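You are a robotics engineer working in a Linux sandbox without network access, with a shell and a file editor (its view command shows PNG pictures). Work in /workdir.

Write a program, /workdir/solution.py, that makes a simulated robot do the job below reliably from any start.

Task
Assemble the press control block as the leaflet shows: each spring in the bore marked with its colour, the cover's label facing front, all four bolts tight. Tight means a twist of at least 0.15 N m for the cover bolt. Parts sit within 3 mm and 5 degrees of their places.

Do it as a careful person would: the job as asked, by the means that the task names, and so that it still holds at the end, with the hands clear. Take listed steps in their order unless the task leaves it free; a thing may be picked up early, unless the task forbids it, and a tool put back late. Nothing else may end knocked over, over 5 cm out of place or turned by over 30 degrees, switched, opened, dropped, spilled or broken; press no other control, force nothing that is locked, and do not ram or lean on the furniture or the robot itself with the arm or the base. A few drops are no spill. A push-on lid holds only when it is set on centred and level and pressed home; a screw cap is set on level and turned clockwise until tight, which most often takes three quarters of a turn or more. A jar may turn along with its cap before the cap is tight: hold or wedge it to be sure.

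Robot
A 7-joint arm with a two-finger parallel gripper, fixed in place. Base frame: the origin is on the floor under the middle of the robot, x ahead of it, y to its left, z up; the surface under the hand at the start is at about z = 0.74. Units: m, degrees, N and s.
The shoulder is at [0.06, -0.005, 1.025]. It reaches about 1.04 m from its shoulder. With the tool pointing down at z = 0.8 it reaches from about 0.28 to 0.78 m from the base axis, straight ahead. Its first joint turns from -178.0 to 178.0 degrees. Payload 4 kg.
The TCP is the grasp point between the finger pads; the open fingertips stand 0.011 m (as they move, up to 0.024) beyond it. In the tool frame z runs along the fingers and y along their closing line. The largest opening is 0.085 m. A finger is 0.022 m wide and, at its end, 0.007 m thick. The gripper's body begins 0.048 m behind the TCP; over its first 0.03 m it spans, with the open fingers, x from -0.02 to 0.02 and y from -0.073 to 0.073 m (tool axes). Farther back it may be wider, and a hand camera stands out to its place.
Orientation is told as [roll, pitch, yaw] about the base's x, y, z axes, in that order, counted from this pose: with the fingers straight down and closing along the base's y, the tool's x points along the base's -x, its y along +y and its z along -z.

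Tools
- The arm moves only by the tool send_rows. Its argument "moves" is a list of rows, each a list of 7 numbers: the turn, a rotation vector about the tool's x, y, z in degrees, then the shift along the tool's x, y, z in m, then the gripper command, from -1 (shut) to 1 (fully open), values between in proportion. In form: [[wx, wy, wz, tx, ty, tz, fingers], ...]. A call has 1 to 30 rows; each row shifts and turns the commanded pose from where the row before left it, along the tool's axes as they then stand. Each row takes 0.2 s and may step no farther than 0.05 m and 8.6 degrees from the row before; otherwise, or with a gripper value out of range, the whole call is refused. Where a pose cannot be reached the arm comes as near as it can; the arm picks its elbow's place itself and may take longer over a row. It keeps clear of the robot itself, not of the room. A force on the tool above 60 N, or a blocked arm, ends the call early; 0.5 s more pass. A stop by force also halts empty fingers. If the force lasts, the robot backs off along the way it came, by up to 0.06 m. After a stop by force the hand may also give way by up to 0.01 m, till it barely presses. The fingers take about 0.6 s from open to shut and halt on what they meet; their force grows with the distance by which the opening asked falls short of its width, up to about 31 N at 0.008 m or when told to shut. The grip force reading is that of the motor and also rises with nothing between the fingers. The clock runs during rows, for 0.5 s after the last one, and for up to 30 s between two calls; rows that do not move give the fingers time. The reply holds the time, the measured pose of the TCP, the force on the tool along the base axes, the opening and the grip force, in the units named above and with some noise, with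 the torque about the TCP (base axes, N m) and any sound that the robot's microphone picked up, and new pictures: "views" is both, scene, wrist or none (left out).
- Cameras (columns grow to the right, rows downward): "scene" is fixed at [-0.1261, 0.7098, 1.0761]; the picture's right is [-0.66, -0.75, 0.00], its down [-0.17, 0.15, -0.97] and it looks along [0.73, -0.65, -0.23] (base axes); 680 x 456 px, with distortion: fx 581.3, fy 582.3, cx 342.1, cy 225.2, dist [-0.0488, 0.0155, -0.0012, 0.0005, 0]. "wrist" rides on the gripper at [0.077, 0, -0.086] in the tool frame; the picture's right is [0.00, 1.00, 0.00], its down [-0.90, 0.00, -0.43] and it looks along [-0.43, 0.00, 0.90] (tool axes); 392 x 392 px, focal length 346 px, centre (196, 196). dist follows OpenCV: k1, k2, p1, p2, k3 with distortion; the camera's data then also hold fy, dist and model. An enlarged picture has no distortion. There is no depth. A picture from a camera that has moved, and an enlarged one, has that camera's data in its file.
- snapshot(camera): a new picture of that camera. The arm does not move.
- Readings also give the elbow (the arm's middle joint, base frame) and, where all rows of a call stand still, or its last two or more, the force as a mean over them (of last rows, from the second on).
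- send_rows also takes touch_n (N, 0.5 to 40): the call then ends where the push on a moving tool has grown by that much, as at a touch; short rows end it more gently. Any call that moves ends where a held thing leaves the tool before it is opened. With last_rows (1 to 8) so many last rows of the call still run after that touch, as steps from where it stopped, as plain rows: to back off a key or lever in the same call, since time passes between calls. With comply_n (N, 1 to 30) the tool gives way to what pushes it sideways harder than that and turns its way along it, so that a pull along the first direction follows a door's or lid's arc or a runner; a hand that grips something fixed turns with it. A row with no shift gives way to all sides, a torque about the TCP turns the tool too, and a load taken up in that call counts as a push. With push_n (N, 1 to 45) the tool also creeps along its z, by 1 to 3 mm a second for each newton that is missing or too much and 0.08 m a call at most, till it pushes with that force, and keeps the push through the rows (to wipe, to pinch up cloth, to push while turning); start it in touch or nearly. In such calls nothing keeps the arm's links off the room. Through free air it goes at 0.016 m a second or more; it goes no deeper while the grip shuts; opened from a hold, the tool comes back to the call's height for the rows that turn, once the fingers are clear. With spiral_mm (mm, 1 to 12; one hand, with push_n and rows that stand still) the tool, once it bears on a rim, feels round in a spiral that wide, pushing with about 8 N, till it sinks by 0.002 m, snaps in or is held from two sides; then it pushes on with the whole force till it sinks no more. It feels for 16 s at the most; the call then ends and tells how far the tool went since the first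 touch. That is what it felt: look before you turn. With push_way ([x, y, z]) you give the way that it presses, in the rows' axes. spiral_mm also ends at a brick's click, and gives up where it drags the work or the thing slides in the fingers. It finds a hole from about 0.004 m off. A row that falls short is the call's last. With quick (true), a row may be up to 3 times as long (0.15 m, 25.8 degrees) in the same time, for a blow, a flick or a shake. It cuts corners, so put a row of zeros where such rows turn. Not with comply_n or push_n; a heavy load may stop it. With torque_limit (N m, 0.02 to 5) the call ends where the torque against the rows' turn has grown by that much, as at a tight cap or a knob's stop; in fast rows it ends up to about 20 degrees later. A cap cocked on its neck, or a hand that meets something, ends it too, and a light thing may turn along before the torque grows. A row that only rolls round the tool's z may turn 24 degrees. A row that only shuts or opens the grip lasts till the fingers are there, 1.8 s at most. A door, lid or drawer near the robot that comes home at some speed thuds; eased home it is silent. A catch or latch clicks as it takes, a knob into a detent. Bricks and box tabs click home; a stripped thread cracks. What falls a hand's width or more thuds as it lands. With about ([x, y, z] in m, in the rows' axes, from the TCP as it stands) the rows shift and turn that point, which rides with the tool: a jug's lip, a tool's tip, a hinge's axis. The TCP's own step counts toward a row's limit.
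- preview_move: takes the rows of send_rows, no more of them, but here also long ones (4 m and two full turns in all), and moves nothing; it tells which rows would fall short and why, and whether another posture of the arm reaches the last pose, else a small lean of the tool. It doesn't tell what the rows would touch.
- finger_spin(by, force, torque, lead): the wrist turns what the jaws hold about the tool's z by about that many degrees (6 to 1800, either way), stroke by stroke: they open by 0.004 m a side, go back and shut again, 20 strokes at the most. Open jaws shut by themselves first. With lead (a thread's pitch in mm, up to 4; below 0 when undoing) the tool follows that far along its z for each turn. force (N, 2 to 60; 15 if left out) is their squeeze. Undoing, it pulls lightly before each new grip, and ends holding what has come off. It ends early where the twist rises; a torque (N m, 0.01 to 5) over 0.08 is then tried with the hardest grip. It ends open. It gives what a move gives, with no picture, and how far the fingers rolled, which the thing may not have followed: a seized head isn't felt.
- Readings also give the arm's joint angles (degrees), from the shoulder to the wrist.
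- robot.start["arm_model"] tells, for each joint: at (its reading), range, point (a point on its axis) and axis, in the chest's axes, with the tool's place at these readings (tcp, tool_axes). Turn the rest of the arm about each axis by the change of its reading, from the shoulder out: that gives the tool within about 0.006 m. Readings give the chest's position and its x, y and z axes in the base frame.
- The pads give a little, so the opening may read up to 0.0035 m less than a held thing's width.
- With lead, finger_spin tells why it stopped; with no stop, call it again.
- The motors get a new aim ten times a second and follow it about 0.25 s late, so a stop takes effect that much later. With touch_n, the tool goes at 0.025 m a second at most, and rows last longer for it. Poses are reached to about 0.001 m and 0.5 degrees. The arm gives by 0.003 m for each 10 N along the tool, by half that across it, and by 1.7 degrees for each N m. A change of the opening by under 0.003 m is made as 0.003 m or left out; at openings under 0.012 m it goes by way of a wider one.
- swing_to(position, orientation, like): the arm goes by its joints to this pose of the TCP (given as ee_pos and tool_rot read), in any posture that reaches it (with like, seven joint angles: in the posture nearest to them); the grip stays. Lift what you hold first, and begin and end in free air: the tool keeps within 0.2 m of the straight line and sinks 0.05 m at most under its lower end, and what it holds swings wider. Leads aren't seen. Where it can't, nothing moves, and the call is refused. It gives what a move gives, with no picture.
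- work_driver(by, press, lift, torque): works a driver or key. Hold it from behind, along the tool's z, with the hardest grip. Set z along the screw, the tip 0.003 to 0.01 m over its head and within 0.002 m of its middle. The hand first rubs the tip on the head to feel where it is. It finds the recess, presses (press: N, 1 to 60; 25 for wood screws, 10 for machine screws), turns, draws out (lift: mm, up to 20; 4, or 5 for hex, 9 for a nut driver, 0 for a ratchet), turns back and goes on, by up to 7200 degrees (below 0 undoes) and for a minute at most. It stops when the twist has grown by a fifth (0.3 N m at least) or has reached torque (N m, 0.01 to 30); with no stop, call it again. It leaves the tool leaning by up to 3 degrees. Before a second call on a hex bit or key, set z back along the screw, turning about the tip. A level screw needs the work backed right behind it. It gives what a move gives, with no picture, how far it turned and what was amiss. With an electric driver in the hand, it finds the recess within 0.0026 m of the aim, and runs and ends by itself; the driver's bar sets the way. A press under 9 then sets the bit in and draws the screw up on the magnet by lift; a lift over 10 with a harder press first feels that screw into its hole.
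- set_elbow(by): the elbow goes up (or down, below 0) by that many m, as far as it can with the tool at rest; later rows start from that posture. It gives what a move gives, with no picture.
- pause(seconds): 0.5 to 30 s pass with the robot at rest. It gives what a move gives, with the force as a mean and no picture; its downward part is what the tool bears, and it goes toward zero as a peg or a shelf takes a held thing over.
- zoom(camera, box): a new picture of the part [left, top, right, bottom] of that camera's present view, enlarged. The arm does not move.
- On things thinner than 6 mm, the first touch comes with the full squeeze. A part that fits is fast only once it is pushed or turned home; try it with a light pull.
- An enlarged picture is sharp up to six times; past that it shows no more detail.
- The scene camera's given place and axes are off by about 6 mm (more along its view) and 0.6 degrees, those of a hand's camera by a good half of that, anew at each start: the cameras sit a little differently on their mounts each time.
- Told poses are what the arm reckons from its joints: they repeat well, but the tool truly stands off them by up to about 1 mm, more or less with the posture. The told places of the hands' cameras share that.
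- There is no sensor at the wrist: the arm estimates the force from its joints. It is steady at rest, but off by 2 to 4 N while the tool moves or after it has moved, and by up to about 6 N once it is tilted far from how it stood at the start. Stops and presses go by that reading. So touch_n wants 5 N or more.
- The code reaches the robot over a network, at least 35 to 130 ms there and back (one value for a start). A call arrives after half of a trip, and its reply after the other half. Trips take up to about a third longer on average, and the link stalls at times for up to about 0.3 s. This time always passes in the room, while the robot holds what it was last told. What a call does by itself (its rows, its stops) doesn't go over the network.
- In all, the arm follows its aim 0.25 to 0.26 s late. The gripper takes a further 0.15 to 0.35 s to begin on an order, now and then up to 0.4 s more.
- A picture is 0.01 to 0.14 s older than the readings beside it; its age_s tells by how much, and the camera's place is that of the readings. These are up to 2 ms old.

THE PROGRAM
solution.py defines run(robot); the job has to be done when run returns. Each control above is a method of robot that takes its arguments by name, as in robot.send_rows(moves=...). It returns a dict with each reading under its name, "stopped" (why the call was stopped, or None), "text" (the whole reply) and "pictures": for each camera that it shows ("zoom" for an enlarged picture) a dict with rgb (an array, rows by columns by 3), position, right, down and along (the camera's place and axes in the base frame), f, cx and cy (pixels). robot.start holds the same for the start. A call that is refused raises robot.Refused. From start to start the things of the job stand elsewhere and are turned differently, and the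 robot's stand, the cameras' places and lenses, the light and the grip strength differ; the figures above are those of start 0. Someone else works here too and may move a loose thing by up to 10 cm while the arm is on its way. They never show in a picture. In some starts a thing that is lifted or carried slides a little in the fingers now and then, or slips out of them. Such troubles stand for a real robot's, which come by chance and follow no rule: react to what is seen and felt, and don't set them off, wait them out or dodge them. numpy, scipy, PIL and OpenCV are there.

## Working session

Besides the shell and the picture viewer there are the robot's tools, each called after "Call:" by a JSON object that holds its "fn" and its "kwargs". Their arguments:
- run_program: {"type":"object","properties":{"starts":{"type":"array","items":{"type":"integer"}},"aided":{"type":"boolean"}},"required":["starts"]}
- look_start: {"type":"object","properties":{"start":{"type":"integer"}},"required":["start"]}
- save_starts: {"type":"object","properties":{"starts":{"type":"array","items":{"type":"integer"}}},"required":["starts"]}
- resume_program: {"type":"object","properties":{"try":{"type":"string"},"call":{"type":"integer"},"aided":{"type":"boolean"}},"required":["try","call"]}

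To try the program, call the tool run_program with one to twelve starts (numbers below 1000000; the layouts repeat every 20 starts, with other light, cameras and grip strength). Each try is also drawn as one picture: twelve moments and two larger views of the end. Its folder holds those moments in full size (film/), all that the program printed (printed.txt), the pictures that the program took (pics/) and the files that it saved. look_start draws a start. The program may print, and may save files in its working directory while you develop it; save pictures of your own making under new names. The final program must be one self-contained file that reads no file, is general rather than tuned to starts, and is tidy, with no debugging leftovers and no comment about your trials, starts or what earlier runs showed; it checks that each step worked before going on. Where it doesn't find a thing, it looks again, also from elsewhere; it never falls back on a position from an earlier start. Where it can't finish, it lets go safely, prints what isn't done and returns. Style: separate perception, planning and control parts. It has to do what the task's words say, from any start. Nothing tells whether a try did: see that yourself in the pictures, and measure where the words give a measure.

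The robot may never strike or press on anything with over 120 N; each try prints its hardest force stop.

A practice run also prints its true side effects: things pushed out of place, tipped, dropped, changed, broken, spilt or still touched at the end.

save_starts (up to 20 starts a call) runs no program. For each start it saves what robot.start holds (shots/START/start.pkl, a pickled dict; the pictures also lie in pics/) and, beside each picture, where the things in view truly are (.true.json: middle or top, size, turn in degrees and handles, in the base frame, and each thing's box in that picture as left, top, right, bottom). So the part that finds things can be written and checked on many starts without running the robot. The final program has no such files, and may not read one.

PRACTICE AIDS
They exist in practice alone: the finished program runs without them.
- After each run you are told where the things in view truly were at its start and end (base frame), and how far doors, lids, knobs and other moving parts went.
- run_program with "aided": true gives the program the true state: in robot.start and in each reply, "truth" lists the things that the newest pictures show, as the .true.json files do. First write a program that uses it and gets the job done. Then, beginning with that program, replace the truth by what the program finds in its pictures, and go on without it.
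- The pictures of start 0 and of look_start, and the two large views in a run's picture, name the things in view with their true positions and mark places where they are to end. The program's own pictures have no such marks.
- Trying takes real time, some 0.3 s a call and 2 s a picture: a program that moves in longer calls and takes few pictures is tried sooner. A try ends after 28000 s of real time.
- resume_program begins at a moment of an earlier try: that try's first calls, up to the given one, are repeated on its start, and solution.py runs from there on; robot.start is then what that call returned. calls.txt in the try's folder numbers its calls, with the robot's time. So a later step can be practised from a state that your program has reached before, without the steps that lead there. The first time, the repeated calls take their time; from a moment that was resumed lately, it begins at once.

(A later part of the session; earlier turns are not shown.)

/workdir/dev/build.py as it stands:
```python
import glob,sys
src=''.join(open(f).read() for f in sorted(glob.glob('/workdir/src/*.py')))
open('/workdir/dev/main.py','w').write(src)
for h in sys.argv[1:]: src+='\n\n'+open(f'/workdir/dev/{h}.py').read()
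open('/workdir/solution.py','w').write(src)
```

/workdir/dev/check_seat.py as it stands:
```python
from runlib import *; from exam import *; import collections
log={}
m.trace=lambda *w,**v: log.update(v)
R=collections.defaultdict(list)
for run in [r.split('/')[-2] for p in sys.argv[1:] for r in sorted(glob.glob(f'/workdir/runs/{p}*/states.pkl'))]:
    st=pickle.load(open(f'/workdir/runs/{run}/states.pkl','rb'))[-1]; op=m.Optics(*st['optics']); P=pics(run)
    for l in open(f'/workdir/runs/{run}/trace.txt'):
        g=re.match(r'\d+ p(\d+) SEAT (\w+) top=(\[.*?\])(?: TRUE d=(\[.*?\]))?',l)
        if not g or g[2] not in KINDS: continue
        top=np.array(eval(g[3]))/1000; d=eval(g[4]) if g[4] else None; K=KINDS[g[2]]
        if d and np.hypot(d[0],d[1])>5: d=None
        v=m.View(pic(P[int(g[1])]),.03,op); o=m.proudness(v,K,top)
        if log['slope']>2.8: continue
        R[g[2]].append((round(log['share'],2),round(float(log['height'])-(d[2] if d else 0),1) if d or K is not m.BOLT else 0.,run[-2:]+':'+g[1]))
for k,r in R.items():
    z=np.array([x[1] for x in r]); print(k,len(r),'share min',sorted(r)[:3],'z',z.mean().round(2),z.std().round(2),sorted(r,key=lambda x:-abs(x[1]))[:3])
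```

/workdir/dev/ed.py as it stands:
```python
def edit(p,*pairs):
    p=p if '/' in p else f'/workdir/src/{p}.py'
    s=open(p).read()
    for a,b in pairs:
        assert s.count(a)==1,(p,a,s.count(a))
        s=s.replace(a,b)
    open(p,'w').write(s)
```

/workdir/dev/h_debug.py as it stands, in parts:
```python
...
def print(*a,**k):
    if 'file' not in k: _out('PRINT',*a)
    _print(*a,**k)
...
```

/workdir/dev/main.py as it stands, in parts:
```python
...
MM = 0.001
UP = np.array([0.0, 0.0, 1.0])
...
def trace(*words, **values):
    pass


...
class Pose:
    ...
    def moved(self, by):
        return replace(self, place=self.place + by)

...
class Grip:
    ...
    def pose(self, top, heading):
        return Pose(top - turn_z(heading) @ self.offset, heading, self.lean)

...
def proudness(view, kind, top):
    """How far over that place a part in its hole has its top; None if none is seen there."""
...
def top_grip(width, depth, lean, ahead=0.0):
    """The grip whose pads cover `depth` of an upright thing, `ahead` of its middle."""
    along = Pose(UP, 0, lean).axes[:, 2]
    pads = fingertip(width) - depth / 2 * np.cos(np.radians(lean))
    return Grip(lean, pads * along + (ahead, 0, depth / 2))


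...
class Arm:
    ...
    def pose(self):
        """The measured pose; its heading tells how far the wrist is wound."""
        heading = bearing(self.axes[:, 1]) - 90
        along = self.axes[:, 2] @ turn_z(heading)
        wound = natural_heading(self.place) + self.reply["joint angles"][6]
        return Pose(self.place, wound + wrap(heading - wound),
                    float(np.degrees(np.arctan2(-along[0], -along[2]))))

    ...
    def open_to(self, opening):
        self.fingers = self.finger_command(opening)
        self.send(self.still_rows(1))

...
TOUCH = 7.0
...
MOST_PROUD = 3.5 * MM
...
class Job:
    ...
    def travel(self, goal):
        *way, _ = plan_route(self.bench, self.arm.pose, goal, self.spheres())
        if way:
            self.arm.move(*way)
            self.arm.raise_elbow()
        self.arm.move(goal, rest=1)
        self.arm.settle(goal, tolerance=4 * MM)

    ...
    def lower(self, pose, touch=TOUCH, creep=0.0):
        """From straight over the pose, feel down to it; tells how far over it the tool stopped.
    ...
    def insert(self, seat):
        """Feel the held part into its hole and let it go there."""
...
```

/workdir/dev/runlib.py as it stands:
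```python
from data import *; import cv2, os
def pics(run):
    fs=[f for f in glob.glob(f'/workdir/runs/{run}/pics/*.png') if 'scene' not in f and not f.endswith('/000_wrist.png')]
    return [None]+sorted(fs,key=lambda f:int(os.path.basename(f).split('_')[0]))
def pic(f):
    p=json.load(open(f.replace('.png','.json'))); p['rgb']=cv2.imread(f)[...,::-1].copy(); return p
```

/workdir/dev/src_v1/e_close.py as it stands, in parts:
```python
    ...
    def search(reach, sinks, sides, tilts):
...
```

```bash
cd /workdir && python3 - <<'E'
import sys; sys.path.insert(0,'/workdir/dev')
from ed import edit
edit('i_job',('''        pose = top_grip(0, 0, 0).pose(top - UP * MOST_PROUD, self.arm.pose.heading)
        self.travel(pose.moved(UP * (kind.mouth + kind.length - kind.seated + 0.012)))
        self.arm.open_to(0)
        short = self.lower(pose, touch=1.5 * TOUCH)
''','''        pose = top_grip(0, 0, 0).pose(top, self.arm.pose.heading)
        self.travel(pose.moved(UP * (kind.mouth + kind.length - kind.seated + 0.01)))
        self.arm.open_to(0)
        short = self.lower(pose.moved(-UP * 2 * MOST_PROUD), touch=1.5 * TOUCH)
'''),("        return 0 < short < 1.5 * MOST_PROUD\n","        return abs(short - 2 * MOST_PROUD) < 2.5 * MM\n"))
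import glob,re,numpy as np
for f in sorted(glob.glob('runs/*/trace.txt')):
    L=open(f).read().split('\n'); took=None; blk=None
    for i,l in enumerate(L):
        if ' took ' in l: took=l.split()[0]
        g=re.search(r'left the tool.*\[(.*)\]',l)
        if g:
            nxt=[x for x in L[i+1:i+3] if 'PRINT' in x]
            ex=[x for x in L[i+1:i+14] if 'EXAM' in x]
            print(f[5:-10],took and int(l.split()[0])-int(took),g[1],nxt[0].split('PRINT')[1].split(':')[0] if nxt else '', ex[0].split('TRUE')[-1][:50] if ex else '')
E
```

```text
019_start2 2 0.6878, 0.1548, 0.9251  cage in the green bore 
019_start3 2 0.5149, 0.0383, 0.9245  dowel 2 
020_start5 1 0.7574, 0.4558, 0.9304  
021_start10 2 0.6971, -0.1166, 0.9255  dowel 1 DROP at [ 0.697 -0.117  0.926] home [ 0.709 -0.164  0.77 ] lean 0 
021_start14 2 0.6008, 0.3357, 0.9243  red spring DROP at [0.601 0.335 0.924] home [0.606 0.427 0.785] lean 0 
021_start4 3 0.7088, 0.1383, 0.9231  cage in the blue bore DROP at [0.708 0.138 0.923] home [0.806 0.39  0.793] lean 31 
021_start4 1 0.7454, 0.1116, 0.8991  poppet in the green bore DROP at [0.745 0.111 0.899] home [0.746 0.112 0.793] lean 0 
021_start4 1 0.6055, -0.1076, 0.9054  cover DROP at [ 0.605 -0.108  0.905] home [ 0.602 -0.118  0.771] lean 0 
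021_start4 14 0.4666, 0.186, 1.0445  bolt 1 DROP at [0.466 0.186 1.044] home [ 0.675 -0.295  0.797] lean 0 
021_start4 43 0.5894, 0.059, 0.9937  recover it slipped out of the fingers 
021_start5 2 0.6066, -0.0281, 0.9251  dowel 2 DROP at [ 0.606 -0.028  0.925] home [ 0.612 -0.049  0.77 ] lean 0 
021_start5 10 0.6247, 0.1097, 0.8767  cover DROP at [0.624 0.11  0.877] home [ 0.438 -0.046  0.772] lean 0 
024_start14 1 0.6842, 0.1502, 0.8732  cage in the red bore  [0.714, 0.112, 0.756] tilt=90 yaw=-150.0
024_start14 1 0.5586, -0.0721, 0.8762  cover 
024_start5 2 0.5729, 0.1777, 0.8759   [0.587, 0.218, 0.746] tilt=90 yaw=-74.0
024_start5 3 0.5972, -0.0037, 0.8881  dowel 2  [0.579, -0.019, 0.745] tilt=90 yaw=-80.0
024_start5 1 0.6254, -0.1988, 0.8818  bolt 4 
027_start20 2 0.4704, 0.2987, 0.8787  cage in the red bore 
027_start20 4 0.5852, 0.0224, 0.9237  bolt 2 
027_start20 3 0.5497, 0.033, 0.9141  bolt 2  [0.546, 0.02, 0.766] tilt=0 yaw=139.0
032_start29 53 0.649, 0.0814, 0.8933  key 
033_start29 None 0.6481, 0.0819, 0.8922  
035_start43 1 0.724, 0.2222, 0.8737  poppet in the red bore  [0.712, 0.28, 0.749] tilt=90 yaw=-155.0
035_start43 2 0.7799, 0.2274, 0.8709  poppet in the blue bore  [0.785, 0.239, 0.767] tilt=0 yaw=-46.0
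035_start43 3 0.6105, -0.0737, 0.9214  bolt 4 
035_start43 3 0.508, -0.1322, 0.8316  bolt 4 
035_start45 3 0.6301, 0.0603, 0.8618  dowel 1  [0.633, 0.058, 0.745] tilt=90 yaw=12.0
```

```bash
cd /workdir && python3 dev/build.py h_debug
```

```text
(no output)
```

Call:
{"fn": "run_program", "kwargs": {"starts": [42,46,47,48,50,51,53,55,56,57,58,59], "aided": true}}

```text
start 42: the program ran to its end; ended at 459 s after 180 calls; force stops 0; side effects: none; picture: runs/036_start42/film.png
truly, at the start (base frame, m): valve cage middle [0.662, 0.38, 0.767], turned -160.0 degrees; hollow poppet middle [0.612, 0.465, 0.767], turned 168.0 degrees; green poppet spring middle [0.504, 0.05, 0.759], turned -29.0 degrees; valve cage middle [0.692, 0.162, 0.767], turned 121.0 degrees; hollow poppet middle [0.502, 0.215, 0.767], turned -71.0 degrees; red poppet spring middle [0.605, 0.227, 0.766], turned -90.0 degrees; valve cage middle [0.452, 0.123, 0.767], turned 153.0 degrees; hollow poppet middle [0.486, -0.058, 0.767], turned 174.0 degrees; blue poppet spring middle [0.605, 0.181, 0.766], turned -90.0 degrees; dowel pin middle [0.692, -0.344, 0.755], turned -160.0 degrees; dowel pin middle [0.708, -0.425, 0.755], turned -169.0 degrees; brass orifice middle [0.467, -0.138, 0.752], turned 141.0 degrees; blue control cover middle [0.457, -0.315, 0.756], turned -125.0 degrees; cover bolt middle [0.625, -0.36, 0.771], turned -90.0 degrees; cover bolt middle [0.625, -0.402, 0.771], turned -90.0 degrees; cover bolt middle [0.625, -0.444, 0.771], turned -90.0 degrees
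truly, at the end (base frame, m): valve cage middle [0.662, 0.38, 0.767], turned -160.0 degrees; hollow poppet middle [0.612, 0.465, 0.767], turned 168.0 degrees; green poppet spring middle [0.504, 0.05, 0.759], turned -29.0 degrees; valve cage middle [0.692, 0.162, 0.767], turned 121.0 degrees; hollow poppet middle [0.502, 0.215, 0.767], turned -71.0 degrees; red poppet spring middle [0.605, 0.227, 0.766], turned -90.0 degrees; valve cage middle [0.452, 0.123, 0.767], turned 153.0 degrees; hollow poppet middle [0.486, -0.058, 0.767], turned 174.0 degrees; blue poppet spring middle [0.605, 0.181, 0.766], turned -90.0 degrees; dowel pin middle [0.692, -0.344, 0.755], turned -160.0 degrees; dowel pin middle [0.708, -0.425, 0.755], turned -169.0 degrees; brass orifice middle [0.467, -0.138, 0.752], turned 141.0 degrees; blue control cover middle [0.457, -0.315, 0.756], turned -125.0 degrees; cover bolt middle [0.625, -0.36, 0.771], turned -90.0 degrees; cover bolt middle [0.625, -0.402, 0.771], turned -90.0 degrees; cover bolt middle [0.625, -0.444, 0.771], turned -90.0 degrees
survey: the block is not to be seen
survey: the block is not to be seen
survey: the block is not to be seen
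survey: the block is not to be seen
survey: the block is not to be seen
survey: the block is not to be seen
survey: the block is not to be seen
Not done: the block was not found, so nothing is assembled.
sim 459 real 344 pics 70

start 46: the program ran to its end; ended at 407 s after 307 calls; force stops 0; side effects: none; picture: runs/036_start46/film.png
truly, at the start (base frame, m): valve cage middle [0.407, 0.229, 0.767], turned 117.0 degrees; hollow poppet middle [0.499, 0.453, 0.767], turned 177.0 degrees; green poppet spring middle [0.67, 0.181, 0.759], turned -107.0 degrees; valve cage middle [0.38, 0.425, 0.767], turned -97.0 degrees; hollow poppet middle [0.558, 0.258, 0.767], turned 51.0 degrees; red poppet spring middle [0.605, 0.327, 0.766], turned -90.0 degrees; valve cage middle [0.683, 0.286, 0.767], turned -138.0 degrees; hollow poppet middle [0.654, 0.517, 0.767], turned 85.0 degrees; blue poppet spring middle [0.605, 0.281, 0.766], turned -90.0 degrees; dowel pin middle [0.721, -0.32, 0.755], turned -54.0 degrees; dowel pin middle [0.67, 0.149, 0.755], turned 125.0 degrees; brass orifice middle [0.682, -0.037, 0.752], turned 113.0 degrees; blue control cover middle [0.516, -0.163, 0.756], turned 95.0 degrees; cover bolt middle [0.625, -0.26, 0.771], turned -90.0 degrees; cover bolt middle [0.625, -0.302, 0.771], turned -90.0 degrees; cover bolt middle [0.625, -0.344, 0.771], turned -90.0 degrees
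truly, at the end (base frame, m): valve cage middle [0.58, 0.106, 0.779], turned 166.0 degrees; hollow poppet middle [0.579, 0.106, 0.787], turned -139.0 degrees; green poppet spring middle [0.58, 0.106, 0.803], turned -101.0 degrees; valve cage middle [0.58, 0.05, 0.779], turned -69.0 degrees; hollow poppet middle [0.579, 0.05, 0.787], turned 106.0 degrees; red poppet spring middle [0.579, 0.049, 0.803], turned -38.0 degrees; valve cage middle [0.58, -0.006, 0.779], turned 101.0 degrees; hollow poppet middle [0.58, -0.006, 0.787], turned -48.0 degrees; blue poppet spring middle [0.58, -0.007, 0.803], turned 157.0 degrees; dowel pin middle [0.564, 0.022, 0.795], turned -115.0 degrees; dowel pin middle [0.596, 0.078, 0.795], turned -162.0 degrees; brass orifice middle [0.596, 0.022, 0.796], turned -154.0 degrees; blue control cover middle [0.516, -0.163, 0.756], turned 95.0 degrees; cover bolt middle [0.625, -0.26, 0.771], turned -90.0 degrees; cover bolt middle [0.625, -0.302, 0.771], turned -90.0 degrees; cover bolt middle [0.625, -0.344, 0.771], turned -90.0 degrees
   try: _run(_Spy(robot))
         ~~~~^^^^^^^^^^^^^
  File "solution.py", line 2348, in run
    Job(robot).run()
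    ~~~~~~~~~~~~~~^^
  File "solution.py", line 2341, in run
    while steps and self.attempt(*steps[0]):
                    ~~~~~~~~~~~~^^^^^^^^^^^
  File "solution.py", line 2407, in _attempt2
    return _attempt(self,name,*a)
  File "solution.py", line 2309, in attempt
    step(*arguments)
    ~~~~^^^^^^^^^^^^
  File "solution.py", line 2230, in fit_cover
    turn = self.fetch_cover()
  File "solution.py", line 2211, in fetch_cover
    self.read_label()
    ~~~~~~~~~~~~~~~^^
  File "solution.py", line 2197, in read_label
    cover = locate_cover(view, cover, 8 * MM)
  File "solution.py", line 987, in locate_cover
    return locate_frame(view, cover_outline(), cover, reach)
           ^^^^^^^^^^^^
NameError: name 'locate_frame' is not defined. Did you mean: 'locate_part'?

sim 407 real 416 pics 58

start 47: the program ran to its end; ended at 396 s after 289 calls; force stops 0; side effects: none; picture: runs/036_start47/film.png
truly, at the start (base frame, m): valve cage middle [0.451, 0.154, 0.767], turned 176.0 degrees; hollow poppet middle [0.445, 0.226, 0.767], turned -38.0 degrees; green poppet spring middle [0.605, 0.285, 0.766], turned -90.0 degrees; valve cage middle [0.685, 0.273, 0.767], turned 15.0 degrees; hollow poppet middle [0.692, 0.215, 0.767], turned 8.0 degrees; red poppet spring middle [0.605, 0.377, 0.766], turned -90.0 degrees; valve cage middle [0.447, 0.298, 0.767], turned 36.0 degrees; hollow poppet middle [0.674, 0.115, 0.767], turned -88.0 degrees; blue poppet spring middle [0.605, 0.331, 0.766], turned -90.0 degrees; dowel pin middle [0.476, -0.084, 0.755], turned 34.0 degrees; dowel pin middle [0.452, -0.015, 0.755], turned 103.0 degrees; brass orifice middle [0.651, -0.083, 0.752], turned -115.0 degrees; blue control cover middle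 [0.561, -0.128, 0.756], turned -93.0 degrees; cover bolt middle [0.625, -0.21, 0.771], turned -90.0 degrees; cover bolt middle [0.625, -0.252, 0.771], turned -90.0 degrees; cover bolt middle [0.625, -0.294, 0.771], turned -90.0 degrees
truly, at the end (base frame, m): valve cage middle [0.58, 0.156, 0.779], turned -118.0 degrees; hollow poppet middle [0.58, 0.1, 0.787], turned 25.0 degrees; green poppet spring middle [0.579, 0.156, 0.803], turned -26.0 degrees; valve cage middle [0.58, 0.044, 0.779], turned 70.0 degrees; hollow poppet middle [0.579, 0.156, 0.787], turned 68.0 degrees; red poppet spring middle [0.58, 0.101, 0.803], turned -44.0 degrees; valve cage middle [0.58, 0.1, 0.779], turned 89.0 degrees; hollow poppet middle [0.58, 0.044, 0.787], turned -20.0 degrees; blue poppet spring middle [0.579, 0.044, 0.803], turned -38.0 degrees; dowel pin middle [0.564, 0.072, 0.795], turned 136.0 degrees; brass orifice middle [0.596, 0.072, 0.796], turned 149.0 degrees; blue control cover middle [0.561, -0.128, 0.756], turned -93.0 degrees; cover bolt middle [0.625, -0.21, 0.771], turned -90.0 degrees; cover bolt middle [0.625, -0.252, 0.771], turned -90.0 degrees; cover bolt middle [0.625, -0.294, 0.771], turned -90.0 degrees; cover bolt middle [0.625, -0.336, 0.771], turned -90.0 degrees
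   try: _run(_Spy(robot))
         ~~~~^^^^^^^^^^^^^
  File "solution.py", line 2348, in run
    Job(robot).run()
    ~~~~~~~~~~~~~~^^
  File "solution.py", line 2341, in run
    while steps and self.attempt(*steps[0]):
                    ~~~~~~~~~~~~^^^^^^^^^^^
  File "solution.py", line 2407, in _attempt2
    return _attempt(self,name,*a)
  File "solution.py", line 2309, in attempt
    step(*arguments)
    ~~~~^^^^^^^^^^^^
  File "solution.py", line 2230, in fit_cover
    turn = self.fetch_cover()
  File "solution.py", line 2211, in fetch_cover
    self.read_label()
    ~~~~~~~~~~~~~~~^^
  File "solution.py", line 2197, in read_label
    cover = locate_cover(view, cover, 8 * MM)
  File "solution.py", line 987, in locate_cover
    return locate_frame(view, cover_outline(), cover, reach)
           ^^^^^^^^^^^^
NameError: name 'locate_frame' is not defined. Did you mean: 'locate_part'?

sim 396 real 411 pics 58

start 48: the program ran to its end; ended at 502 s after 366 calls; force stops 0; side effects: none; picture: runs/036_start48/film.png
truly, at the start (base frame, m): valve cage middle [0.387, 0.285, 0.767], turned 139.0 degrees; hollow poppet middle [0.464, 0.42, 0.767], turned -42.0 degrees; green poppet spring middle [0.605, 0.335, 0.766], turned -90.0 degrees; valve cage middle [0.742, 0.383, 0.767], turned 144.0 degrees; hollow poppet middle [0.743, 0.452, 0.767], turned 40.0 degrees; red poppet spring middle [0.605, 0.427, 0.766], turned -90.0 degrees; valve cage middle [0.481, 0.24, 0.767], turned 133.0 degrees; hollow poppet middle [0.378, 0.419, 0.767], turned -22.0 degrees; blue poppet spring middle [0.605, 0.381, 0.766], turned -90.0 degrees; dowel pin middle [0.6, 0.009, 0.755], turned -46.0 degrees; dowel pin middle [0.474, -0.027, 0.755],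 turned 169.0 degrees; brass orifice middle [0.488, -0.082, 0.752], turned -172.0 degrees; blue control cover middle [0.559, -0.113, 0.756], turned -83.0 degrees; cover bolt middle [0.625, -0.16, 0.771], turned -90.0 degrees; cover bolt middle [0.625, -0.202, 0.771], turned -90.0 degrees; cover bolt middle [0.625, -0.244, 0.771], turned -90.0 degrees
truly, at the end (base frame, m): valve cage middle [0.58, 0.15, 0.779], turned -173.0 degrees; hollow poppet middle [0.581, 0.207, 0.787], turned 6.0 degrees; valve cage middle [0.579, 0.095, 0.779], turned -136.0 degrees; hollow poppet middle [0.579, 0.095, 0.787], turned 103.0 degrees; red poppet spring middle [0.58, 0.151, 0.803], turned -47.0 degrees; valve cage middle [0.581, 0.206, 0.779], turned -163.0 degrees; hollow poppet middle [0.58, 0.15, 0.787], turned 22.0 degrees; blue poppet spring middle [0.579, 0.094, 0.803], turned -44.0 degrees; dowel pin middle [0.564, 0.122, 0.795], turned 95.0 degrees; brass orifice middle [0.596, 0.122, 0.796], turned -71.0 degrees; blue control cover middle [0.559, -0.113, 0.756], turned -83.0 degrees; cover bolt middle [0.625, -0.16, 0.771], turned -90.0 degrees; cover bolt middle [0.625, -0.202, 0.771], turned -90.0 degrees; cover bolt middle [0.625, -0.244, 0.771], turned -90.0 degrees; cover bolt middle [0.625, -0.286, 0.771], turned -90.0 degrees; red hex key middle [0.535, -0.26, 0.785], turned -90.0 degrees
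cage in the blue bore: the cage is not where it was
   try: _run(_Spy(robot))
         ~~~~^^^^^^^^^^^^^
  File "solution.py", line 2348, in run
    Job(robot).run()
    ~~~~~~~~~~~~~~^^
  File "solution.py", line 2341, in run
    while steps and self.attempt(*steps[0]):
                    ~~~~~~~~~~~~^^^^^^^^^^^
  File "solution.py", line 2407, in _attempt2
    return _attempt(self,name,*a)
  File "solution.py", line 2309, in attempt
    step(*arguments)
    ~~~~^^^^^^^^^^^^
  File "solution.py", line 2230, in fit_cover
    turn = self.fetch_cover()
  File "solution.py", line 2211, in fetch_cover
    self.read_label()
    ~~~~~~~~~~~~~~~^^
  File "solution.py", line 2197, in read_label
    cover = locate_cover(view, cover, 8 * MM)
  File "solution.py", line 987, in locate_cover
    return locate_frame(view, cover_outline(), cover, reach)
           ^^^^^^^^^^^^
NameError: name 'locate_frame' is not defined. Did you mean: 'locate_part'?

sim 502 real 542 pics 79

start 50: the program ran to its end; ended at 445 s after 320 calls; force stops 0; side effects: none; picture: runs/036_start50/film.png
truly, at the start (base frame, m): valve cage middle [0.498, 0.19, 0.767], turned -52.0 degrees; hollow poppet middle [0.568, 0.539, 0.767], turned -42.0 degrees; green poppet spring middle [0.684, 0.178, 0.759], turned -160.0 degrees; valve cage middle [0.444, 0.356, 0.767], turned 46.0 degrees; hollow poppet middle [0.48, 0.083, 0.767], turned 124.0 degrees; red poppet spring middle [0.605, 0.327, 0.766], turned -90.0 degrees; valve cage middle [0.705, 0.321, 0.767], turned 6.0 degrees; hollow poppet middle [0.388, 0.324, 0.767], turned 2.0 degrees; blue poppet spring middle [0.605, 0.281, 0.766], turned -90.0 degrees; dowel pin middle [0.47, -0.08, 0.755], turned 89.0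 degrees; dowel pin middle [0.709, -0.163, 0.755], turned -70.0 degrees; brass orifice middle [0.493, 0.008, 0.752], turned -127.0 degrees; blue control cover middle [0.505, -0.213, 0.756], turned 61.0 degrees; cover bolt middle [0.625, -0.26, 0.771], turned -90.0 degrees; cover bolt middle [0.625, -0.302, 0.771], turned -90.0 degrees; cover bolt middle [0.625, -0.344, 0.771], turned -90.0 degrees
truly, at the end (base frame, m): valve cage middle [0.58, 0.106, 0.779], turned 17.0 degrees; hollow poppet middle [0.58, -0.006, 0.787], turned 2.0 degrees; valve cage middle [0.58, 0.05, 0.779], turned 91.0 degrees; hollow poppet middle [0.58, 0.105, 0.787], turned -156.0 degrees; valve cage middle [0.58, -0.006, 0.779], turned 77.0 degrees; hollow poppet middle [0.58, 0.05, 0.787], turned 46.0 degrees; blue poppet spring middle [0.58, -0.007, 0.803], turned 155.0 degrees; dowel pin middle [0.564, 0.022, 0.795], turned 19.0 degrees; brass orifice middle [0.596, 0.022, 0.796], turned -42.0 degrees; blue control cover middle [0.505, -0.213, 0.756], turned 61.0 degrees; cover bolt middle [0.625, -0.26, 0.771], turned -90.0 degrees; cover bolt middle [0.625, -0.302, 0.771], turned -90.0 degrees; cover bolt middle [0.625, -0.344, 0.771], turned -90.0 degrees; cover bolt middle [0.625, -0.386, 0.771], turned -90.0 degrees; red hex key middle [0.535, -0.36, 0.785], turned -90.0 degrees; steel press block middle [0.58, 0.05, 0.768], turned -90.0 degrees
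   try: _run(_Spy(robot))
         ~~~~^^^^^^^^^^^^^
  File "solution.py", line 2348, in run
    Job(robot).run()
    ~~~~~~~~~~~~~~^^
  File "solution.py", line 2341, in run
    while steps and self.attempt(*steps[0]):
                    ~~~~~~~~~~~~^^^^^^^^^^^
  File "solution.py", line 2407, in _attempt2
    return _attempt(self,name,*a)
  File "solution.py", line 2309, in attempt
    step(*arguments)
    ~~~~^^^^^^^^^^^^
  File "solution.py", line 2230, in fit_cover
    turn = self.fetch_cover()
  File "solution.py", line 2211, in fetch_cover
    self.read_label()
    ~~~~~~~~~~~~~~~^^
  File "solution.py", line 2197, in read_label
    cover = locate_cover(view, cover, 8 * MM)
  File "solution.py", line 987, in locate_cover
    return locate_frame(view, cover_outline(), cover, reach)
           ^^^^^^^^^^^^
NameError: name 'locate_frame' is not defined. Did you mean: 'locate_part'?

sim 444 real 461 pics 60

start 51: the program ran to its end; ended at 484 s after 348 calls; force stops 0; side effects: none; picture: runs/036_start51/film.png
truly, at the start (base frame, m): valve cage middle [0.701, 0.081, 0.767], turned 44.0 degrees; hollow poppet middle [0.65, 0.55, 0.767], turned 5.0 degrees; green poppet spring middle [0.605, 0.285, 0.766], turned -90.0 degrees; valve cage middle [0.503, 0.128, 0.767], turned -90.0 degrees; hollow poppet middle [0.38, 0.088, 0.767], turned 11.0 degrees; red poppet spring middle [0.605, 0.377, 0.766], turned -90.0 degrees; valve cage middle [0.336, 0.206, 0.767], turned -111.0 degrees; hollow poppet middle [0.45, 0.407, 0.767], turned 91.0 degrees; blue poppet spring middle [0.605, 0.331, 0.766], turned -90.0 degrees; dowel pin middle [0.661, -0.165, 0.755], turned 74.0 degrees; dowel pin middle [0.692, -0.074, 0.755], turned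 67.0 degrees; brass orifice middle [0.71, 0.031, 0.752], turned -174.0 degrees; blue control cover middle [0.534, -0.131, 0.756], turned -109.0 degrees; cover bolt middle [0.625, -0.21, 0.771], turned -90.0 degrees; cover bolt middle [0.625, -0.252, 0.771], turned -90.0 degrees; cover bolt middle [0.625, -0.294, 0.771], turned -90.0 degrees
truly, at the end (base frame, m): valve cage middle [0.58, 0.044, 0.779], turned 84.0 degrees; hollow poppet middle [0.58, 0.044, 0.787], turned 55.0 degrees; green poppet spring middle [0.58, 0.155, 0.803], turned -19.0 degrees; valve cage middle [0.58, 0.1, 0.779], turned -9.0 degrees; hollow poppet middle [0.58, 0.1, 0.787], turned 83.0 degrees; red poppet spring middle [0.58, 0.1, 0.803], turned -40.0 degrees; valve cage middle [0.58, 0.156, 0.779], turned -60.0 degrees; hollow poppet middle [0.58, 0.156, 0.787], turned 132.0 degrees; blue poppet spring middle [0.58, 0.044, 0.803], turned -32.0 degrees; dowel pin middle [0.564, 0.072, 0.795], turned 166.0 degrees; brass orifice middle [0.596, 0.072, 0.796], turned 93.0 degrees; blue control cover middle [0.534, -0.131, 0.756], turned -109.0 degrees; cover bolt middle [0.625, -0.21, 0.771], turned -90.0 degrees; cover bolt middle [0.625, -0.252, 0.771], turned -90.0 degrees; cover bolt middle [0.625, -0.294, 0.771], turned -90.0 degrees; cover bolt middle [0.625, -0.336, 0.771], turned -90.0 degrees
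cage in the green bore: the cage is not where it was
   try: _run(_Spy(robot))
         ~~~~^^^^^^^^^^^^^
  File "solution.py", line 2348, in run
    Job(robot).run()
    ~~~~~~~~~~~~~~^^
  File "solution.py", line 2341, in run
    while steps and self.attempt(*steps[0]):
                    ~~~~~~~~~~~~^^^^^^^^^^^
  File "solution.py", line 2407, in _attempt2
    return _attempt(self,name,*a)
  File "solution.py", line 2309, in attempt
    step(*arguments)
    ~~~~^^^^^^^^^^^^
  File "solution.py", line 2230, in fit_cover
    turn = self.fetch_cover()
  File "solution.py", line 2211, in fetch_cover
    self.read_label()
    ~~~~~~~~~~~~~~~^^
  File "solution.py", line 2197, in read_label
    cover = locate_cover(view, cover, 8 * MM)
  File "solution.py", line 987, in locate_cover
    return locate_frame(view, cover_outline(), cover, reach)
           ^^^^^^^^^^^^
NameError: name 'locate_frame' is not defined. Did you mean: 'locate_part'?

sim 483 real 487 pics 76

start 53: the program ran to its end; ended at 627 s after 419 calls; force stops 0; side effects: none; picture: runs/036_start53/film.png
truly, at the start (base frame, m): valve cage middle [0.509, 0.221, 0.767], turned 16.0 degrees; hollow poppet middle [0.656, 0.165, 0.767], turned 132.0 degrees; green poppet spring middle [0.605, 0.135, 0.766], turned -90.0 degrees; valve cage middle [0.666, -0.035, 0.767], turned 150.0 degrees; hollow poppet middle [0.666, 0.114, 0.767], turned -109.0 degrees; red poppet spring middle [0.605, 0.227, 0.766], turned -90.0 degrees; valve cage middle [0.678, 0.469, 0.767], turned -164.0 degrees; hollow poppet middle [0.352, 0.196, 0.767], turned 145.0 degrees; blue poppet spring middle [0.605, 0.181, 0.766], turned -90.0 degrees; dowel pin middle [0.503, -0.069, 0.755], turned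 13.0 degrees; dowel pin middle [0.688, -0.096, 0.755], turned 177.0 degrees; brass orifice middle [0.667, -0.317, 0.752], turned 99.0 degrees; blue control cover middle [0.443, -0.31, 0.756], turned -153.0 degrees; cover bolt middle [0.625, -0.36, 0.771], turned -90.0 degrees; cover bolt middle [0.625, -0.402, 0.771], turned -90.0 degrees; cover bolt middle [0.625, -0.444, 0.771], turned -90.0 degrees
truly, at the end (base frame, m): valve cage middle [0.58, 0.006, 0.779], turned 76.0 degrees; hollow poppet middle [0.58, -0.05, 0.787], turned 25.0 degrees; green poppet spring middle [0.581, 0.006, 0.803], turned -13.0 degrees; valve cage middle [0.58, -0.05, 0.779], turned 70.0 degrees; hollow poppet middle [0.58, -0.106, 0.787], turned -134.0 degrees; red poppet spring middle [0.58, -0.051, 0.803], turned 173.0 degrees; valve cage middle [0.58, -0.106, 0.779], turned -106.0 degrees; hollow poppet middle [0.58, 0.006, 0.787], turned 26.0 degrees; blue poppet spring middle [0.58, -0.106, 0.803], turned 166.0 degrees; dowel pin middle [0.564, -0.078, 0.795], turned 54.0 degrees; brass orifice middle [0.596, -0.078, 0.796], turned 18.0 degrees; blue control cover middle [0.443, -0.31, 0.756], turned -153.0 degrees; cover bolt middle [0.625, -0.36, 0.771], turned -90.0 degrees; cover bolt middle [0.625, -0.402, 0.771], turned -90.0 degrees; cover bolt middle [0.625, -0.444, 0.771], turned -90.0 degrees; cover bolt middle [0.625, -0.486, 0.771], turned -90.0 degrees
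poppet in the red bore: it slipped out of the fingers
   try: _run(_Spy(robot))
         ~~~~^^^^^^^^^^^^^
  File "solution.py", line 2348, in run
    Job(robot).run()
    ~~~~~~~~~~~~~~^^
  File "solution.py", line 2341, in run
    while steps and self.attempt(*steps[0]):
                    ~~~~~~~~~~~~^^^^^^^^^^^
  File "solution.py", line 2407, in _attempt2
    return _attempt(self,name,*a)
  File "solution.py", line 2309, in attempt
    step(*arguments)
    ~~~~^^^^^^^^^^^^
  File "solution.py", line 2230, in fit_cover
    turn = self.fetch_cover()
  File "solution.py", line 2211, in fetch_cover
    self.read_label()
    ~~~~~~~~~~~~~~~^^
  File "solution.py", line 2197, in read_label
    cover = locate_cover(view, cover, 8 * MM)
  File "solution.py", line 987, in locate_cover
    return locate_frame(view, cover_outline(), cover, reach)
           ^^^^^^^^^^^^
NameError: name 'locate_frame' is not defined. Did you mean: 'locate_part'?

sim 627 real 667 pics 86

start 55: the program ran to its end; ended at 715 s after 489 calls; force stops 0; side effects: none; picture: runs/036_start55/film.png
truly, at the start (base frame, m): valve cage middle [0.673, 0.487, 0.767], turned -133.0 degrees; hollow poppet middle [0.345, 0.26, 0.767], turned 147.0 degrees; green poppet spring middle [0.549, 0.336, 0.759], turned -58.0 degrees; valve cage middle [0.463, 0.059, 0.767], turned -35.0 degrees; hollow poppet middle [0.424, 0.349, 0.767], turned 30.0 degrees; red poppet spring middle [0.605, 0.427, 0.766], turned -90.0 degrees; valve cage middle [0.463, 0.243, 0.767], turned -127.0 degrees; hollow poppet middle [0.687, 0.185, 0.767], turned 52.0 degrees; blue poppet spring middle [0.605, 0.381, 0.766], turned -90.0 degrees; dowel pin middle [0.718, -0.249, 0.755], turned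 56.0 degrees; dowel pin middle [0.574, -0.37, 0.755], turned 5.0 degrees; brass orifice middle [0.674, -0.003, 0.752], turned -152.0 degrees; blue control cover middle [0.419, -0.076, 0.756], turned -99.0 degrees; cover bolt middle [0.625, -0.16, 0.771], turned -90.0 degrees; cover bolt middle [0.625, -0.202, 0.771], turned -90.0 degrees; cover bolt middle [0.625, -0.244, 0.771], turned -90.0 degrees
truly, at the end (base frame, m): valve cage middle [0.58, 0.094, 0.779], turned -141.0 degrees; hollow poppet middle [0.58, 0.094, 0.787], turned -152.0 degrees; green poppet spring middle [0.58, 0.206, 0.803], turned -5.0 degrees; valve cage middle [0.58, 0.151, 0.779], turned 40.0 degrees; hollow poppet middle [0.58, 0.15, 0.787], turned 67.0 degrees; red poppet spring middle [0.58, 0.15, 0.803], turned -48.0 degrees; valve cage middle [0.58, 0.207, 0.779], turned -69.0 degrees; hollow poppet middle [0.58, 0.206, 0.787], turned 122.0 degrees; blue poppet spring middle [0.579, 0.094, 0.803], turned -41.0 degrees; dowel pin middle [0.564, 0.122, 0.795], turned 168.0 degrees; dowel pin middle [0.596, 0.178, 0.795], turned 131.0 degrees; brass orifice middle [0.596, 0.123, 0.796], turned -61.0 degrees; blue control cover middle [0.419, -0.076, 0.756], turned -99.0 degrees; cover bolt middle [0.625, -0.16, 0.771], turned -90.0 degrees; cover bolt middle [0.625, -0.202, 0.771], turned -90.0 degrees; cover bolt middle [0.625, -0.244, 0.771], turned -90.0 degrees
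cage in the blue bore: it slipped out of the fingers
cage in the blue bore: the arm falls short of its pose
   try: _run(_Spy(robot))
         ~~~~^^^^^^^^^^^^^
  File "solution.py", line 2348, in run
    Job(robot).run()
    ~~~~~~~~~~~~~~^^
  File "solution.py", line 2341, in run
    while steps and self.attempt(*steps[0]):
                    ~~~~~~~~~~~~^^^^^^^^^^^
  File "solution.py", line 2407, in _attempt2
    return _attempt(self,name,*a)
  File "solution.py", line 2309, in attempt
    step(*arguments)
    ~~~~^^^^^^^^^^^^
  File "solution.py", line 2230, in fit_cover
    turn = self.fetch_cover()
  File "solution.py", line 2211, in fetch_cover
    self.read_label()
    ~~~~~~~~~~~~~~~^^
  File "solution.py", line 2197, in read_label
    cover = locate_cover(view, cover, 8 * MM)
  File "solution.py", line 987, in locate_cover
    return locate_frame(view, cover_outline(), cover, reach)
           ^^^^^^^^^^^^
NameError: name 'locate_frame' is not defined. Did you mean: 'locate_part'?

sim 714 real 740 pics 102

start 56: the program ran to its end; ended at 412 s after 294 calls; force stops 0; side effects: none; picture: runs/036_start56/film.png
truly, at the start (base frame, m): valve cage middle [0.478, 0.466, 0.767], turned -14.0 degrees; hollow poppet middle [0.457, 0.53, 0.767], turned -1.0 degrees; green poppet spring middle [0.7, 0.155, 0.759], turned -105.0 degrees; valve cage middle [0.543, 0.218, 0.767], turned 90.0 degrees; hollow poppet middle [0.699, 0.229, 0.767], turned 75.0 degrees; red poppet spring middle [0.655, 0.427, 0.766], turned -90.0 degrees; valve cage middle [0.449, 0.252, 0.767], turned -114.0 degrees; hollow poppet middle [0.804, 0.426, 0.767], turned 61.0 degrees; blue poppet spring middle [0.655, 0.381, 0.766], turned -90.0 degrees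; dowel pin middle [0.724, 0.191, 0.755], turned 157.0 degrees; dowel pin middle [0.713, -0.096, 0.755], turned 105.0 degrees; brass orifice middle [0.524, 0.039, 0.752], turned 127.0 degrees; blue control cover middle [0.502, -0.104, 0.756], turned -55.0 degrees; cover bolt middle [0.675, -0.16, 0.771], turned -90.0 degrees; cover bolt middle [0.675, -0.202, 0.771], turned -90.0 degrees; cover bolt middle [0.675, -0.244, 0.771], turned -90.0 degrees
truly, at the end (base frame, m): valve cage middle [0.63, 0.094, 0.779], turned 27.0 degrees; hollow poppet middle [0.63, 0.206, 0.787], turned 28.0 degrees; valve cage middle [0.63, 0.206, 0.779], turned 158.0 degrees; hollow poppet middle [0.63, 0.15, 0.787], turned 150.0 degrees; red poppet spring middle [0.63, 0.151, 0.803], turned -51.0 degrees; valve cage middle [0.63, 0.15, 0.779], turned -61.0 degrees; hollow poppet middle [0.63, 0.094, 0.787], turned 112.0 degrees; blue poppet spring middle [0.63, 0.094, 0.803], turned -45.0 degrees; dowel pin middle [0.614, 0.122, 0.795], turned -68.0 degrees; dowel pin middle [0.646, 0.178, 0.795], turned -168.0 degrees; brass orifice middle [0.646, 0.122, 0.796], turned -145.0 degrees; blue control cover middle [0.502, -0.104, 0.756], turned -55.0 degrees; cover bolt middle [0.675, -0.16, 0.771], turned -90.0 degrees; cover bolt middle [0.675, -0.202, 0.771], turned -90.0 degrees; cover bolt middle [0.675, -0.244, 0.771], turned -90.0 degrees; cover bolt middle [0.675, -0.286, 0.771], turned -90.0 degrees
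   try: _run(_Spy(robot))
         ~~~~^^^^^^^^^^^^^
  File "solution.py", line 2348, in run
    Job(robot).run()
    ~~~~~~~~~~~~~~^^
  File "solution.py", line 2341, in run
    while steps and self.attempt(*steps[0]):
                    ~~~~~~~~~~~~^^^^^^^^^^^
  File "solution.py", line 2407, in _attempt2
    return _attempt(self,name,*a)
  File "solution.py", line 2309, in attempt
    step(*arguments)
    ~~~~^^^^^^^^^^^^
  File "solution.py", line 2230, in fit_cover
    turn = self.fetch_cover()
  File "solution.py", line 2211, in fetch_cover
    self.read_label()
    ~~~~~~~~~~~~~~~^^
  File "solution.py", line 2197, in read_label
    cover = locate_cover(view, cover, 8 * MM)
  File "solution.py", line 987, in locate_cover
    return locate_frame(view, cover_outline(), cover, reach)
           ^^^^^^^^^^^^
NameError: name 'locate_frame' is not defined. Did you mean: 'locate_part'?

sim 412 real 422 pics 58

start 57: the program ran to its end; ended at 485 s after 349 calls; force stops 0; side effects: none; picture: runs/036_start57/film.png
truly, at the start (base frame, m): valve cage middle [0.675, 0.045, 0.767], turned -72.0 degrees; hollow poppet middle [0.316, 0.403, 0.767], turned -105.0 degrees; green poppet spring middle [0.605, 0.235, 0.766], turned -90.0 degrees; valve cage middle [0.521, 0.208, 0.767], turned -60.0 degrees; hollow poppet middle [0.638, 0.531, 0.767], turned 132.0 degrees; red poppet spring middle [0.605, 0.327, 0.766], turned -90.0 degrees; valve cage middle [0.489, 0.004, 0.767], turned -22.0 degrees; hollow poppet middle [0.66, 0.225, 0.767], turned -75.0 degrees; blue poppet spring middle [0.605, 0.281, 0.766], turned -90.0 degrees; dowel pin middle [0.698, -0.314, 0.755], turned -55.0 degrees; dowel pin middle [0.481, 0.09, 0.755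], turned -161.0 degrees; brass orifice middle [0.484, -0.25, 0.752], turned 174.0 degrees; blue control cover middle [0.55, -0.167, 0.756], turned -98.0 degrees; cover bolt middle [0.625, -0.26, 0.771], turned -90.0 degrees; cover bolt middle [0.625, -0.302, 0.771], turned -90.0 degrees; cover bolt middle [0.625, -0.344, 0.771], turned -90.0 degrees
truly, at the end (base frame, m): valve cage middle [0.581, -0.006, 0.779], turned -165.0 degrees; hollow poppet middle [0.58, 0.05, 0.787], turned -77.0 degrees; green poppet spring middle [0.579, 0.106, 0.803], turned -11.0 degrees; valve cage middle [0.58, 0.106, 0.779], turned 7.0 degrees; hollow poppet middle [0.581, -0.006, 0.787], turned -1.0 degrees; red poppet spring middle [0.58, 0.05, 0.803], turned -42.0 degrees; valve cage middle [0.58, 0.05, 0.779], turned 57.0 degrees; hollow poppet middle [0.58, 0.106, 0.787], turned -8.0 degrees; blue poppet spring middle [0.581, -0.006, 0.803], turned 156.0 degrees; dowel pin middle [0.564, 0.022, 0.795], turned -101.0 degrees; dowel pin middle [0.596, 0.078, 0.795], turned -81.0 degrees; brass orifice middle [0.596, 0.022, 0.796], turned -73.0 degrees; blue control cover middle [0.55, -0.167, 0.756], turned -98.0 degrees; cover bolt middle [0.625, -0.26, 0.771], turned -90.0 degrees; cover bolt middle [0.625, -0.302, 0.771], turned -90.0 degrees; cover bolt middle [0.625, -0.344, 0.771], turned -90.0 degrees
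cage in the green bore: the cage is not where it was
   try: _run(_Spy(robot))
         ~~~~^^^^^^^^^^^^^
  File "solution.py", line 2348, in run
    Job(robot).run()
    ~~~~~~~~~~~~~~^^
  File "solution.py", line 2341, in run
    while steps and self.attempt(*steps[0]):
                    ~~~~~~~~~~~~^^^^^^^^^^^
  File "solution.py", line 2407, in _attempt2
    return _attempt(self,name,*a)
  File "solution.py", line 2309, in attempt
    step(*arguments)
    ~~~~^^^^^^^^^^^^
  File "solution.py", line 2230, in fit_cover
    turn = self.fetch_cover()
  File "solution.py", line 2211, in fetch_cover
    self.read_label()
    ~~~~~~~~~~~~~~~^^
  File "solution.py", line 2197, in read_label
    cover = locate_cover(view, cover, 8 * MM)
  File "solution.py", line 987, in locate_cover
    return locate_frame(view, cover_outline(), cover, reach)
           ^^^^^^^^^^^^
NameError: name 'locate_frame' is not defined. Did you mean: 'locate_part'?

sim 485 real 504 pics 78

start 58: the program ran to its end; ended at 414 s after 310 calls; force stops 0; side effects: none; picture: runs/036_start58/film.png
truly, at the start (base frame, m): valve cage middle [0.752, 0.422, 0.767], turned 22.0 degrees; hollow poppet middle [0.391, 0.034, 0.767], turned 161.0 degrees; green poppet spring middle [0.493, 0.14, 0.759], turned -27.0 degrees; valve cage middle [0.674, 0.179, 0.767], turned 166.0 degrees; hollow poppet middle [0.754, 0.282, 0.767], turned 92.0 degrees; red poppet spring middle [0.605, 0.277, 0.766], turned -90.0 degrees; valve cage middle [0.71, 0.339, 0.767], turned -177.0 degrees; hollow poppet middle [0.5, 0.418, 0.767], turned -20.0 degrees; blue poppet spring middle [0.605, 0.231, 0.766], turned -90.0 degrees; dowel pin middle [0.724, -0.136, 0.755], turned -19.0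 degrees; dowel pin middle [0.526, -0.125, 0.755], turned 64.0 degrees; brass orifice middle [0.473, -0.166, 0.752], turned -88.0 degrees; blue control cover middle [0.527, -0.247, 0.756], turned -88.0 degrees; cover bolt middle [0.625, -0.31, 0.771], turned -90.0 degrees; cover bolt middle [0.625, -0.352, 0.771], turned -90.0 degrees; cover bolt middle [0.625, -0.394, 0.771], turned -90.0 degrees
truly, at the end (base frame, m): valve cage middle [0.58, -0.056, 0.779], turned 72.0 degrees; hollow poppet middle [0.58, 0.0, 0.787], turned 69.0 degrees; green poppet spring middle [0.58, 0.055, 0.803], turned 40.0 degrees; valve cage middle [0.58, 0.056, 0.779], turned -124.0 degrees; hollow poppet middle [0.58, -0.057, 0.787], turned -21.0 degrees; red poppet spring middle [0.58, 0.0, 0.803], turned -20.0 degrees; valve cage middle [0.58, 0.0, 0.779], turned 67.0 degrees; hollow poppet middle [0.58, 0.055, 0.787], turned 20.0 degrees; blue poppet spring middle [0.58, -0.056, 0.803], turned 172.0 degrees; dowel pin middle [0.596, 0.028, 0.795], turned -110.0 degrees; dowel pin middle [0.564, -0.028, 0.795], turned -54.0 degrees; brass orifice middle [0.596, -0.028, 0.796], turned -169.0 degrees; blue control cover middle [0.527, -0.247, 0.756], turned -88.0 degrees; cover bolt middle [0.625, -0.31, 0.771], turned -90.0 degrees; cover bolt middle [0.625, -0.352, 0.771], turned -90.0 degrees; cover bolt middle [0.625, -0.394, 0.771], turned -90.0 degrees
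   try: _run(_Spy(robot))
         ~~~~^^^^^^^^^^^^^
  File "solution.py", line 2348, in run
    Job(robot).run()
    ~~~~~~~~~~~~~~^^
  File "solution.py", line 2341, in run
    while steps and self.attempt(*steps[0]):
                    ~~~~~~~~~~~~^^^^^^^^^^^
  File "solution.py", line 2407, in _attempt2
    return _attempt(self,name,*a)
  File "solution.py", line 2309, in attempt
    step(*arguments)
    ~~~~^^^^^^^^^^^^
  File "solution.py", line 2230, in fit_cover
    turn = self.fetch_cover()
  File "solution.py", line 2211, in fetch_cover
    self.read_label()
    ~~~~~~~~~~~~~~~^^
  File "solution.py", line 2197, in read_label
    cover = locate_cover(view, cover, 8 * MM)
  File "solution.py", line 987, in locate_cover
    return locate_frame(view, cover_outline(), cover, reach)
           ^^^^^^^^^^^^
NameError: name 'locate_frame' is not defined. Did you mean: 'locate_part'?

sim 414 real 422 pics 58

start 59: the program ran to its end; ended at 410 s after 303 calls; force stops 0; side effects: none; picture: runs/036_start59/film.png
truly, at the start (base frame, m): valve cage middle [0.271, 0.507, 0.767], turned -36.0 degrees; hollow poppet middle [0.159, 0.54, 0.767], turned 130.0 degrees; green poppet spring middle [0.398, 0.579, 0.759], turned 37.0 degrees; valve cage middle [0.181, 0.651, 0.767], turned 171.0 degrees; hollow poppet middle [0.253, 0.387, 0.767], turned -72.0 degrees; red poppet spring middle [0.267, 0.659, 0.766], turned -45.0 degrees; valve cage middle [0.155, 0.447, 0.767], turned -126.0 degrees; hollow poppet middle [0.315, 0.757, 0.767], turned 134.0 degrees; blue poppet spring middle [0.3, 0.626, 0.766], turned -45.0 degrees; dowel pin middle [0.728, 0.139, 0.755], turned -133.0 degrees; dowel pin middle [0.744, 0.311, 0.755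], turned -14.0 degrees; brass orifice middle [0.566, 0.181, 0.752], turned 168.0 degrees; blue control cover middle [0.42, 0.259, 0.756], turned -16.0 degrees; cover bolt middle [0.697, 0.258, 0.771], turned -45.0 degrees; cover bolt middle [0.726, 0.228, 0.771], turned -45.0 degrees; cover bolt middle [0.756, 0.199, 0.771], turned -45.0 degrees
truly, at the end (base frame, m): valve cage middle [0.446, 0.446, 0.779], turned 23.0 degrees; hollow poppet middle [0.446, 0.446, 0.787], turned -178.0 degrees; green poppet spring middle [0.406, 0.485, 0.803], turned 121.0 degrees; valve cage middle [0.406, 0.485, 0.779], turned -129.0 degrees; hollow poppet middle [0.406, 0.485, 0.787], turned -2.0 degrees; red poppet spring middle [0.446, 0.446, 0.803], turned 16.0 degrees; valve cage middle [0.485, 0.406, 0.779], turned 111.0 degrees; hollow poppet middle [0.485, 0.406, 0.787], turned 28.0 degrees; blue poppet spring middle [0.485, 0.406, 0.803], turned -152.0 degrees; dowel pin middle [0.454, 0.414, 0.795], turned -39.0 degrees; dowel pin middle [0.437, 0.477, 0.795], turned 87.0 degrees; brass orifice middle [0.477, 0.437, 0.796], turned 104.0 degrees; blue control cover middle [0.42, 0.259, 0.756], turned -16.0 degrees; cover bolt middle [0.697, 0.258, 0.771], turned -45.0 degrees; cover bolt middle [0.726, 0.228, 0.771], turned -45.0 degrees; cover bolt middle [0.756, 0.199, 0.771], turned -45.0 degrees
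   try: _run(_Spy(robot))
         ~~~~^^^^^^^^^^^^^
  File "solution.py", line 2348, in run
    Job(robot).run()
    ~~~~~~~~~~~~~~^^
  File "solution.py", line 2341, in run
    while steps and self.attempt(*steps[0]):
                    ~~~~~~~~~~~~^^^^^^^^^^^
  File "solution.py", line 2407, in _attempt2
    return _attempt(self,name,*a)
  File "solution.py", line 2309, in attempt
    step(*arguments)
    ~~~~^^^^^^^^^^^^
  File "solution.py", line 2230, in fit_cover
    turn = self.fetch_cover()
  File "solution.py", line 2211, in fetch_cover
    self.read_label()
    ~~~~~~~~~~~~~~~^^
  File "solution.py", line 2197, in read_label
    cover = locate_cover(view, cover, 8 * MM)
  File "solution.py", line 987, in locate_cover
    return locate_frame(view, cover_outline(), cover, reach)
           ^^^^^^^^^^^^
NameError: name 'locate_frame' is not defined. Did you mean: 'locate_part'?

sim 410 real 440 pics 59
```

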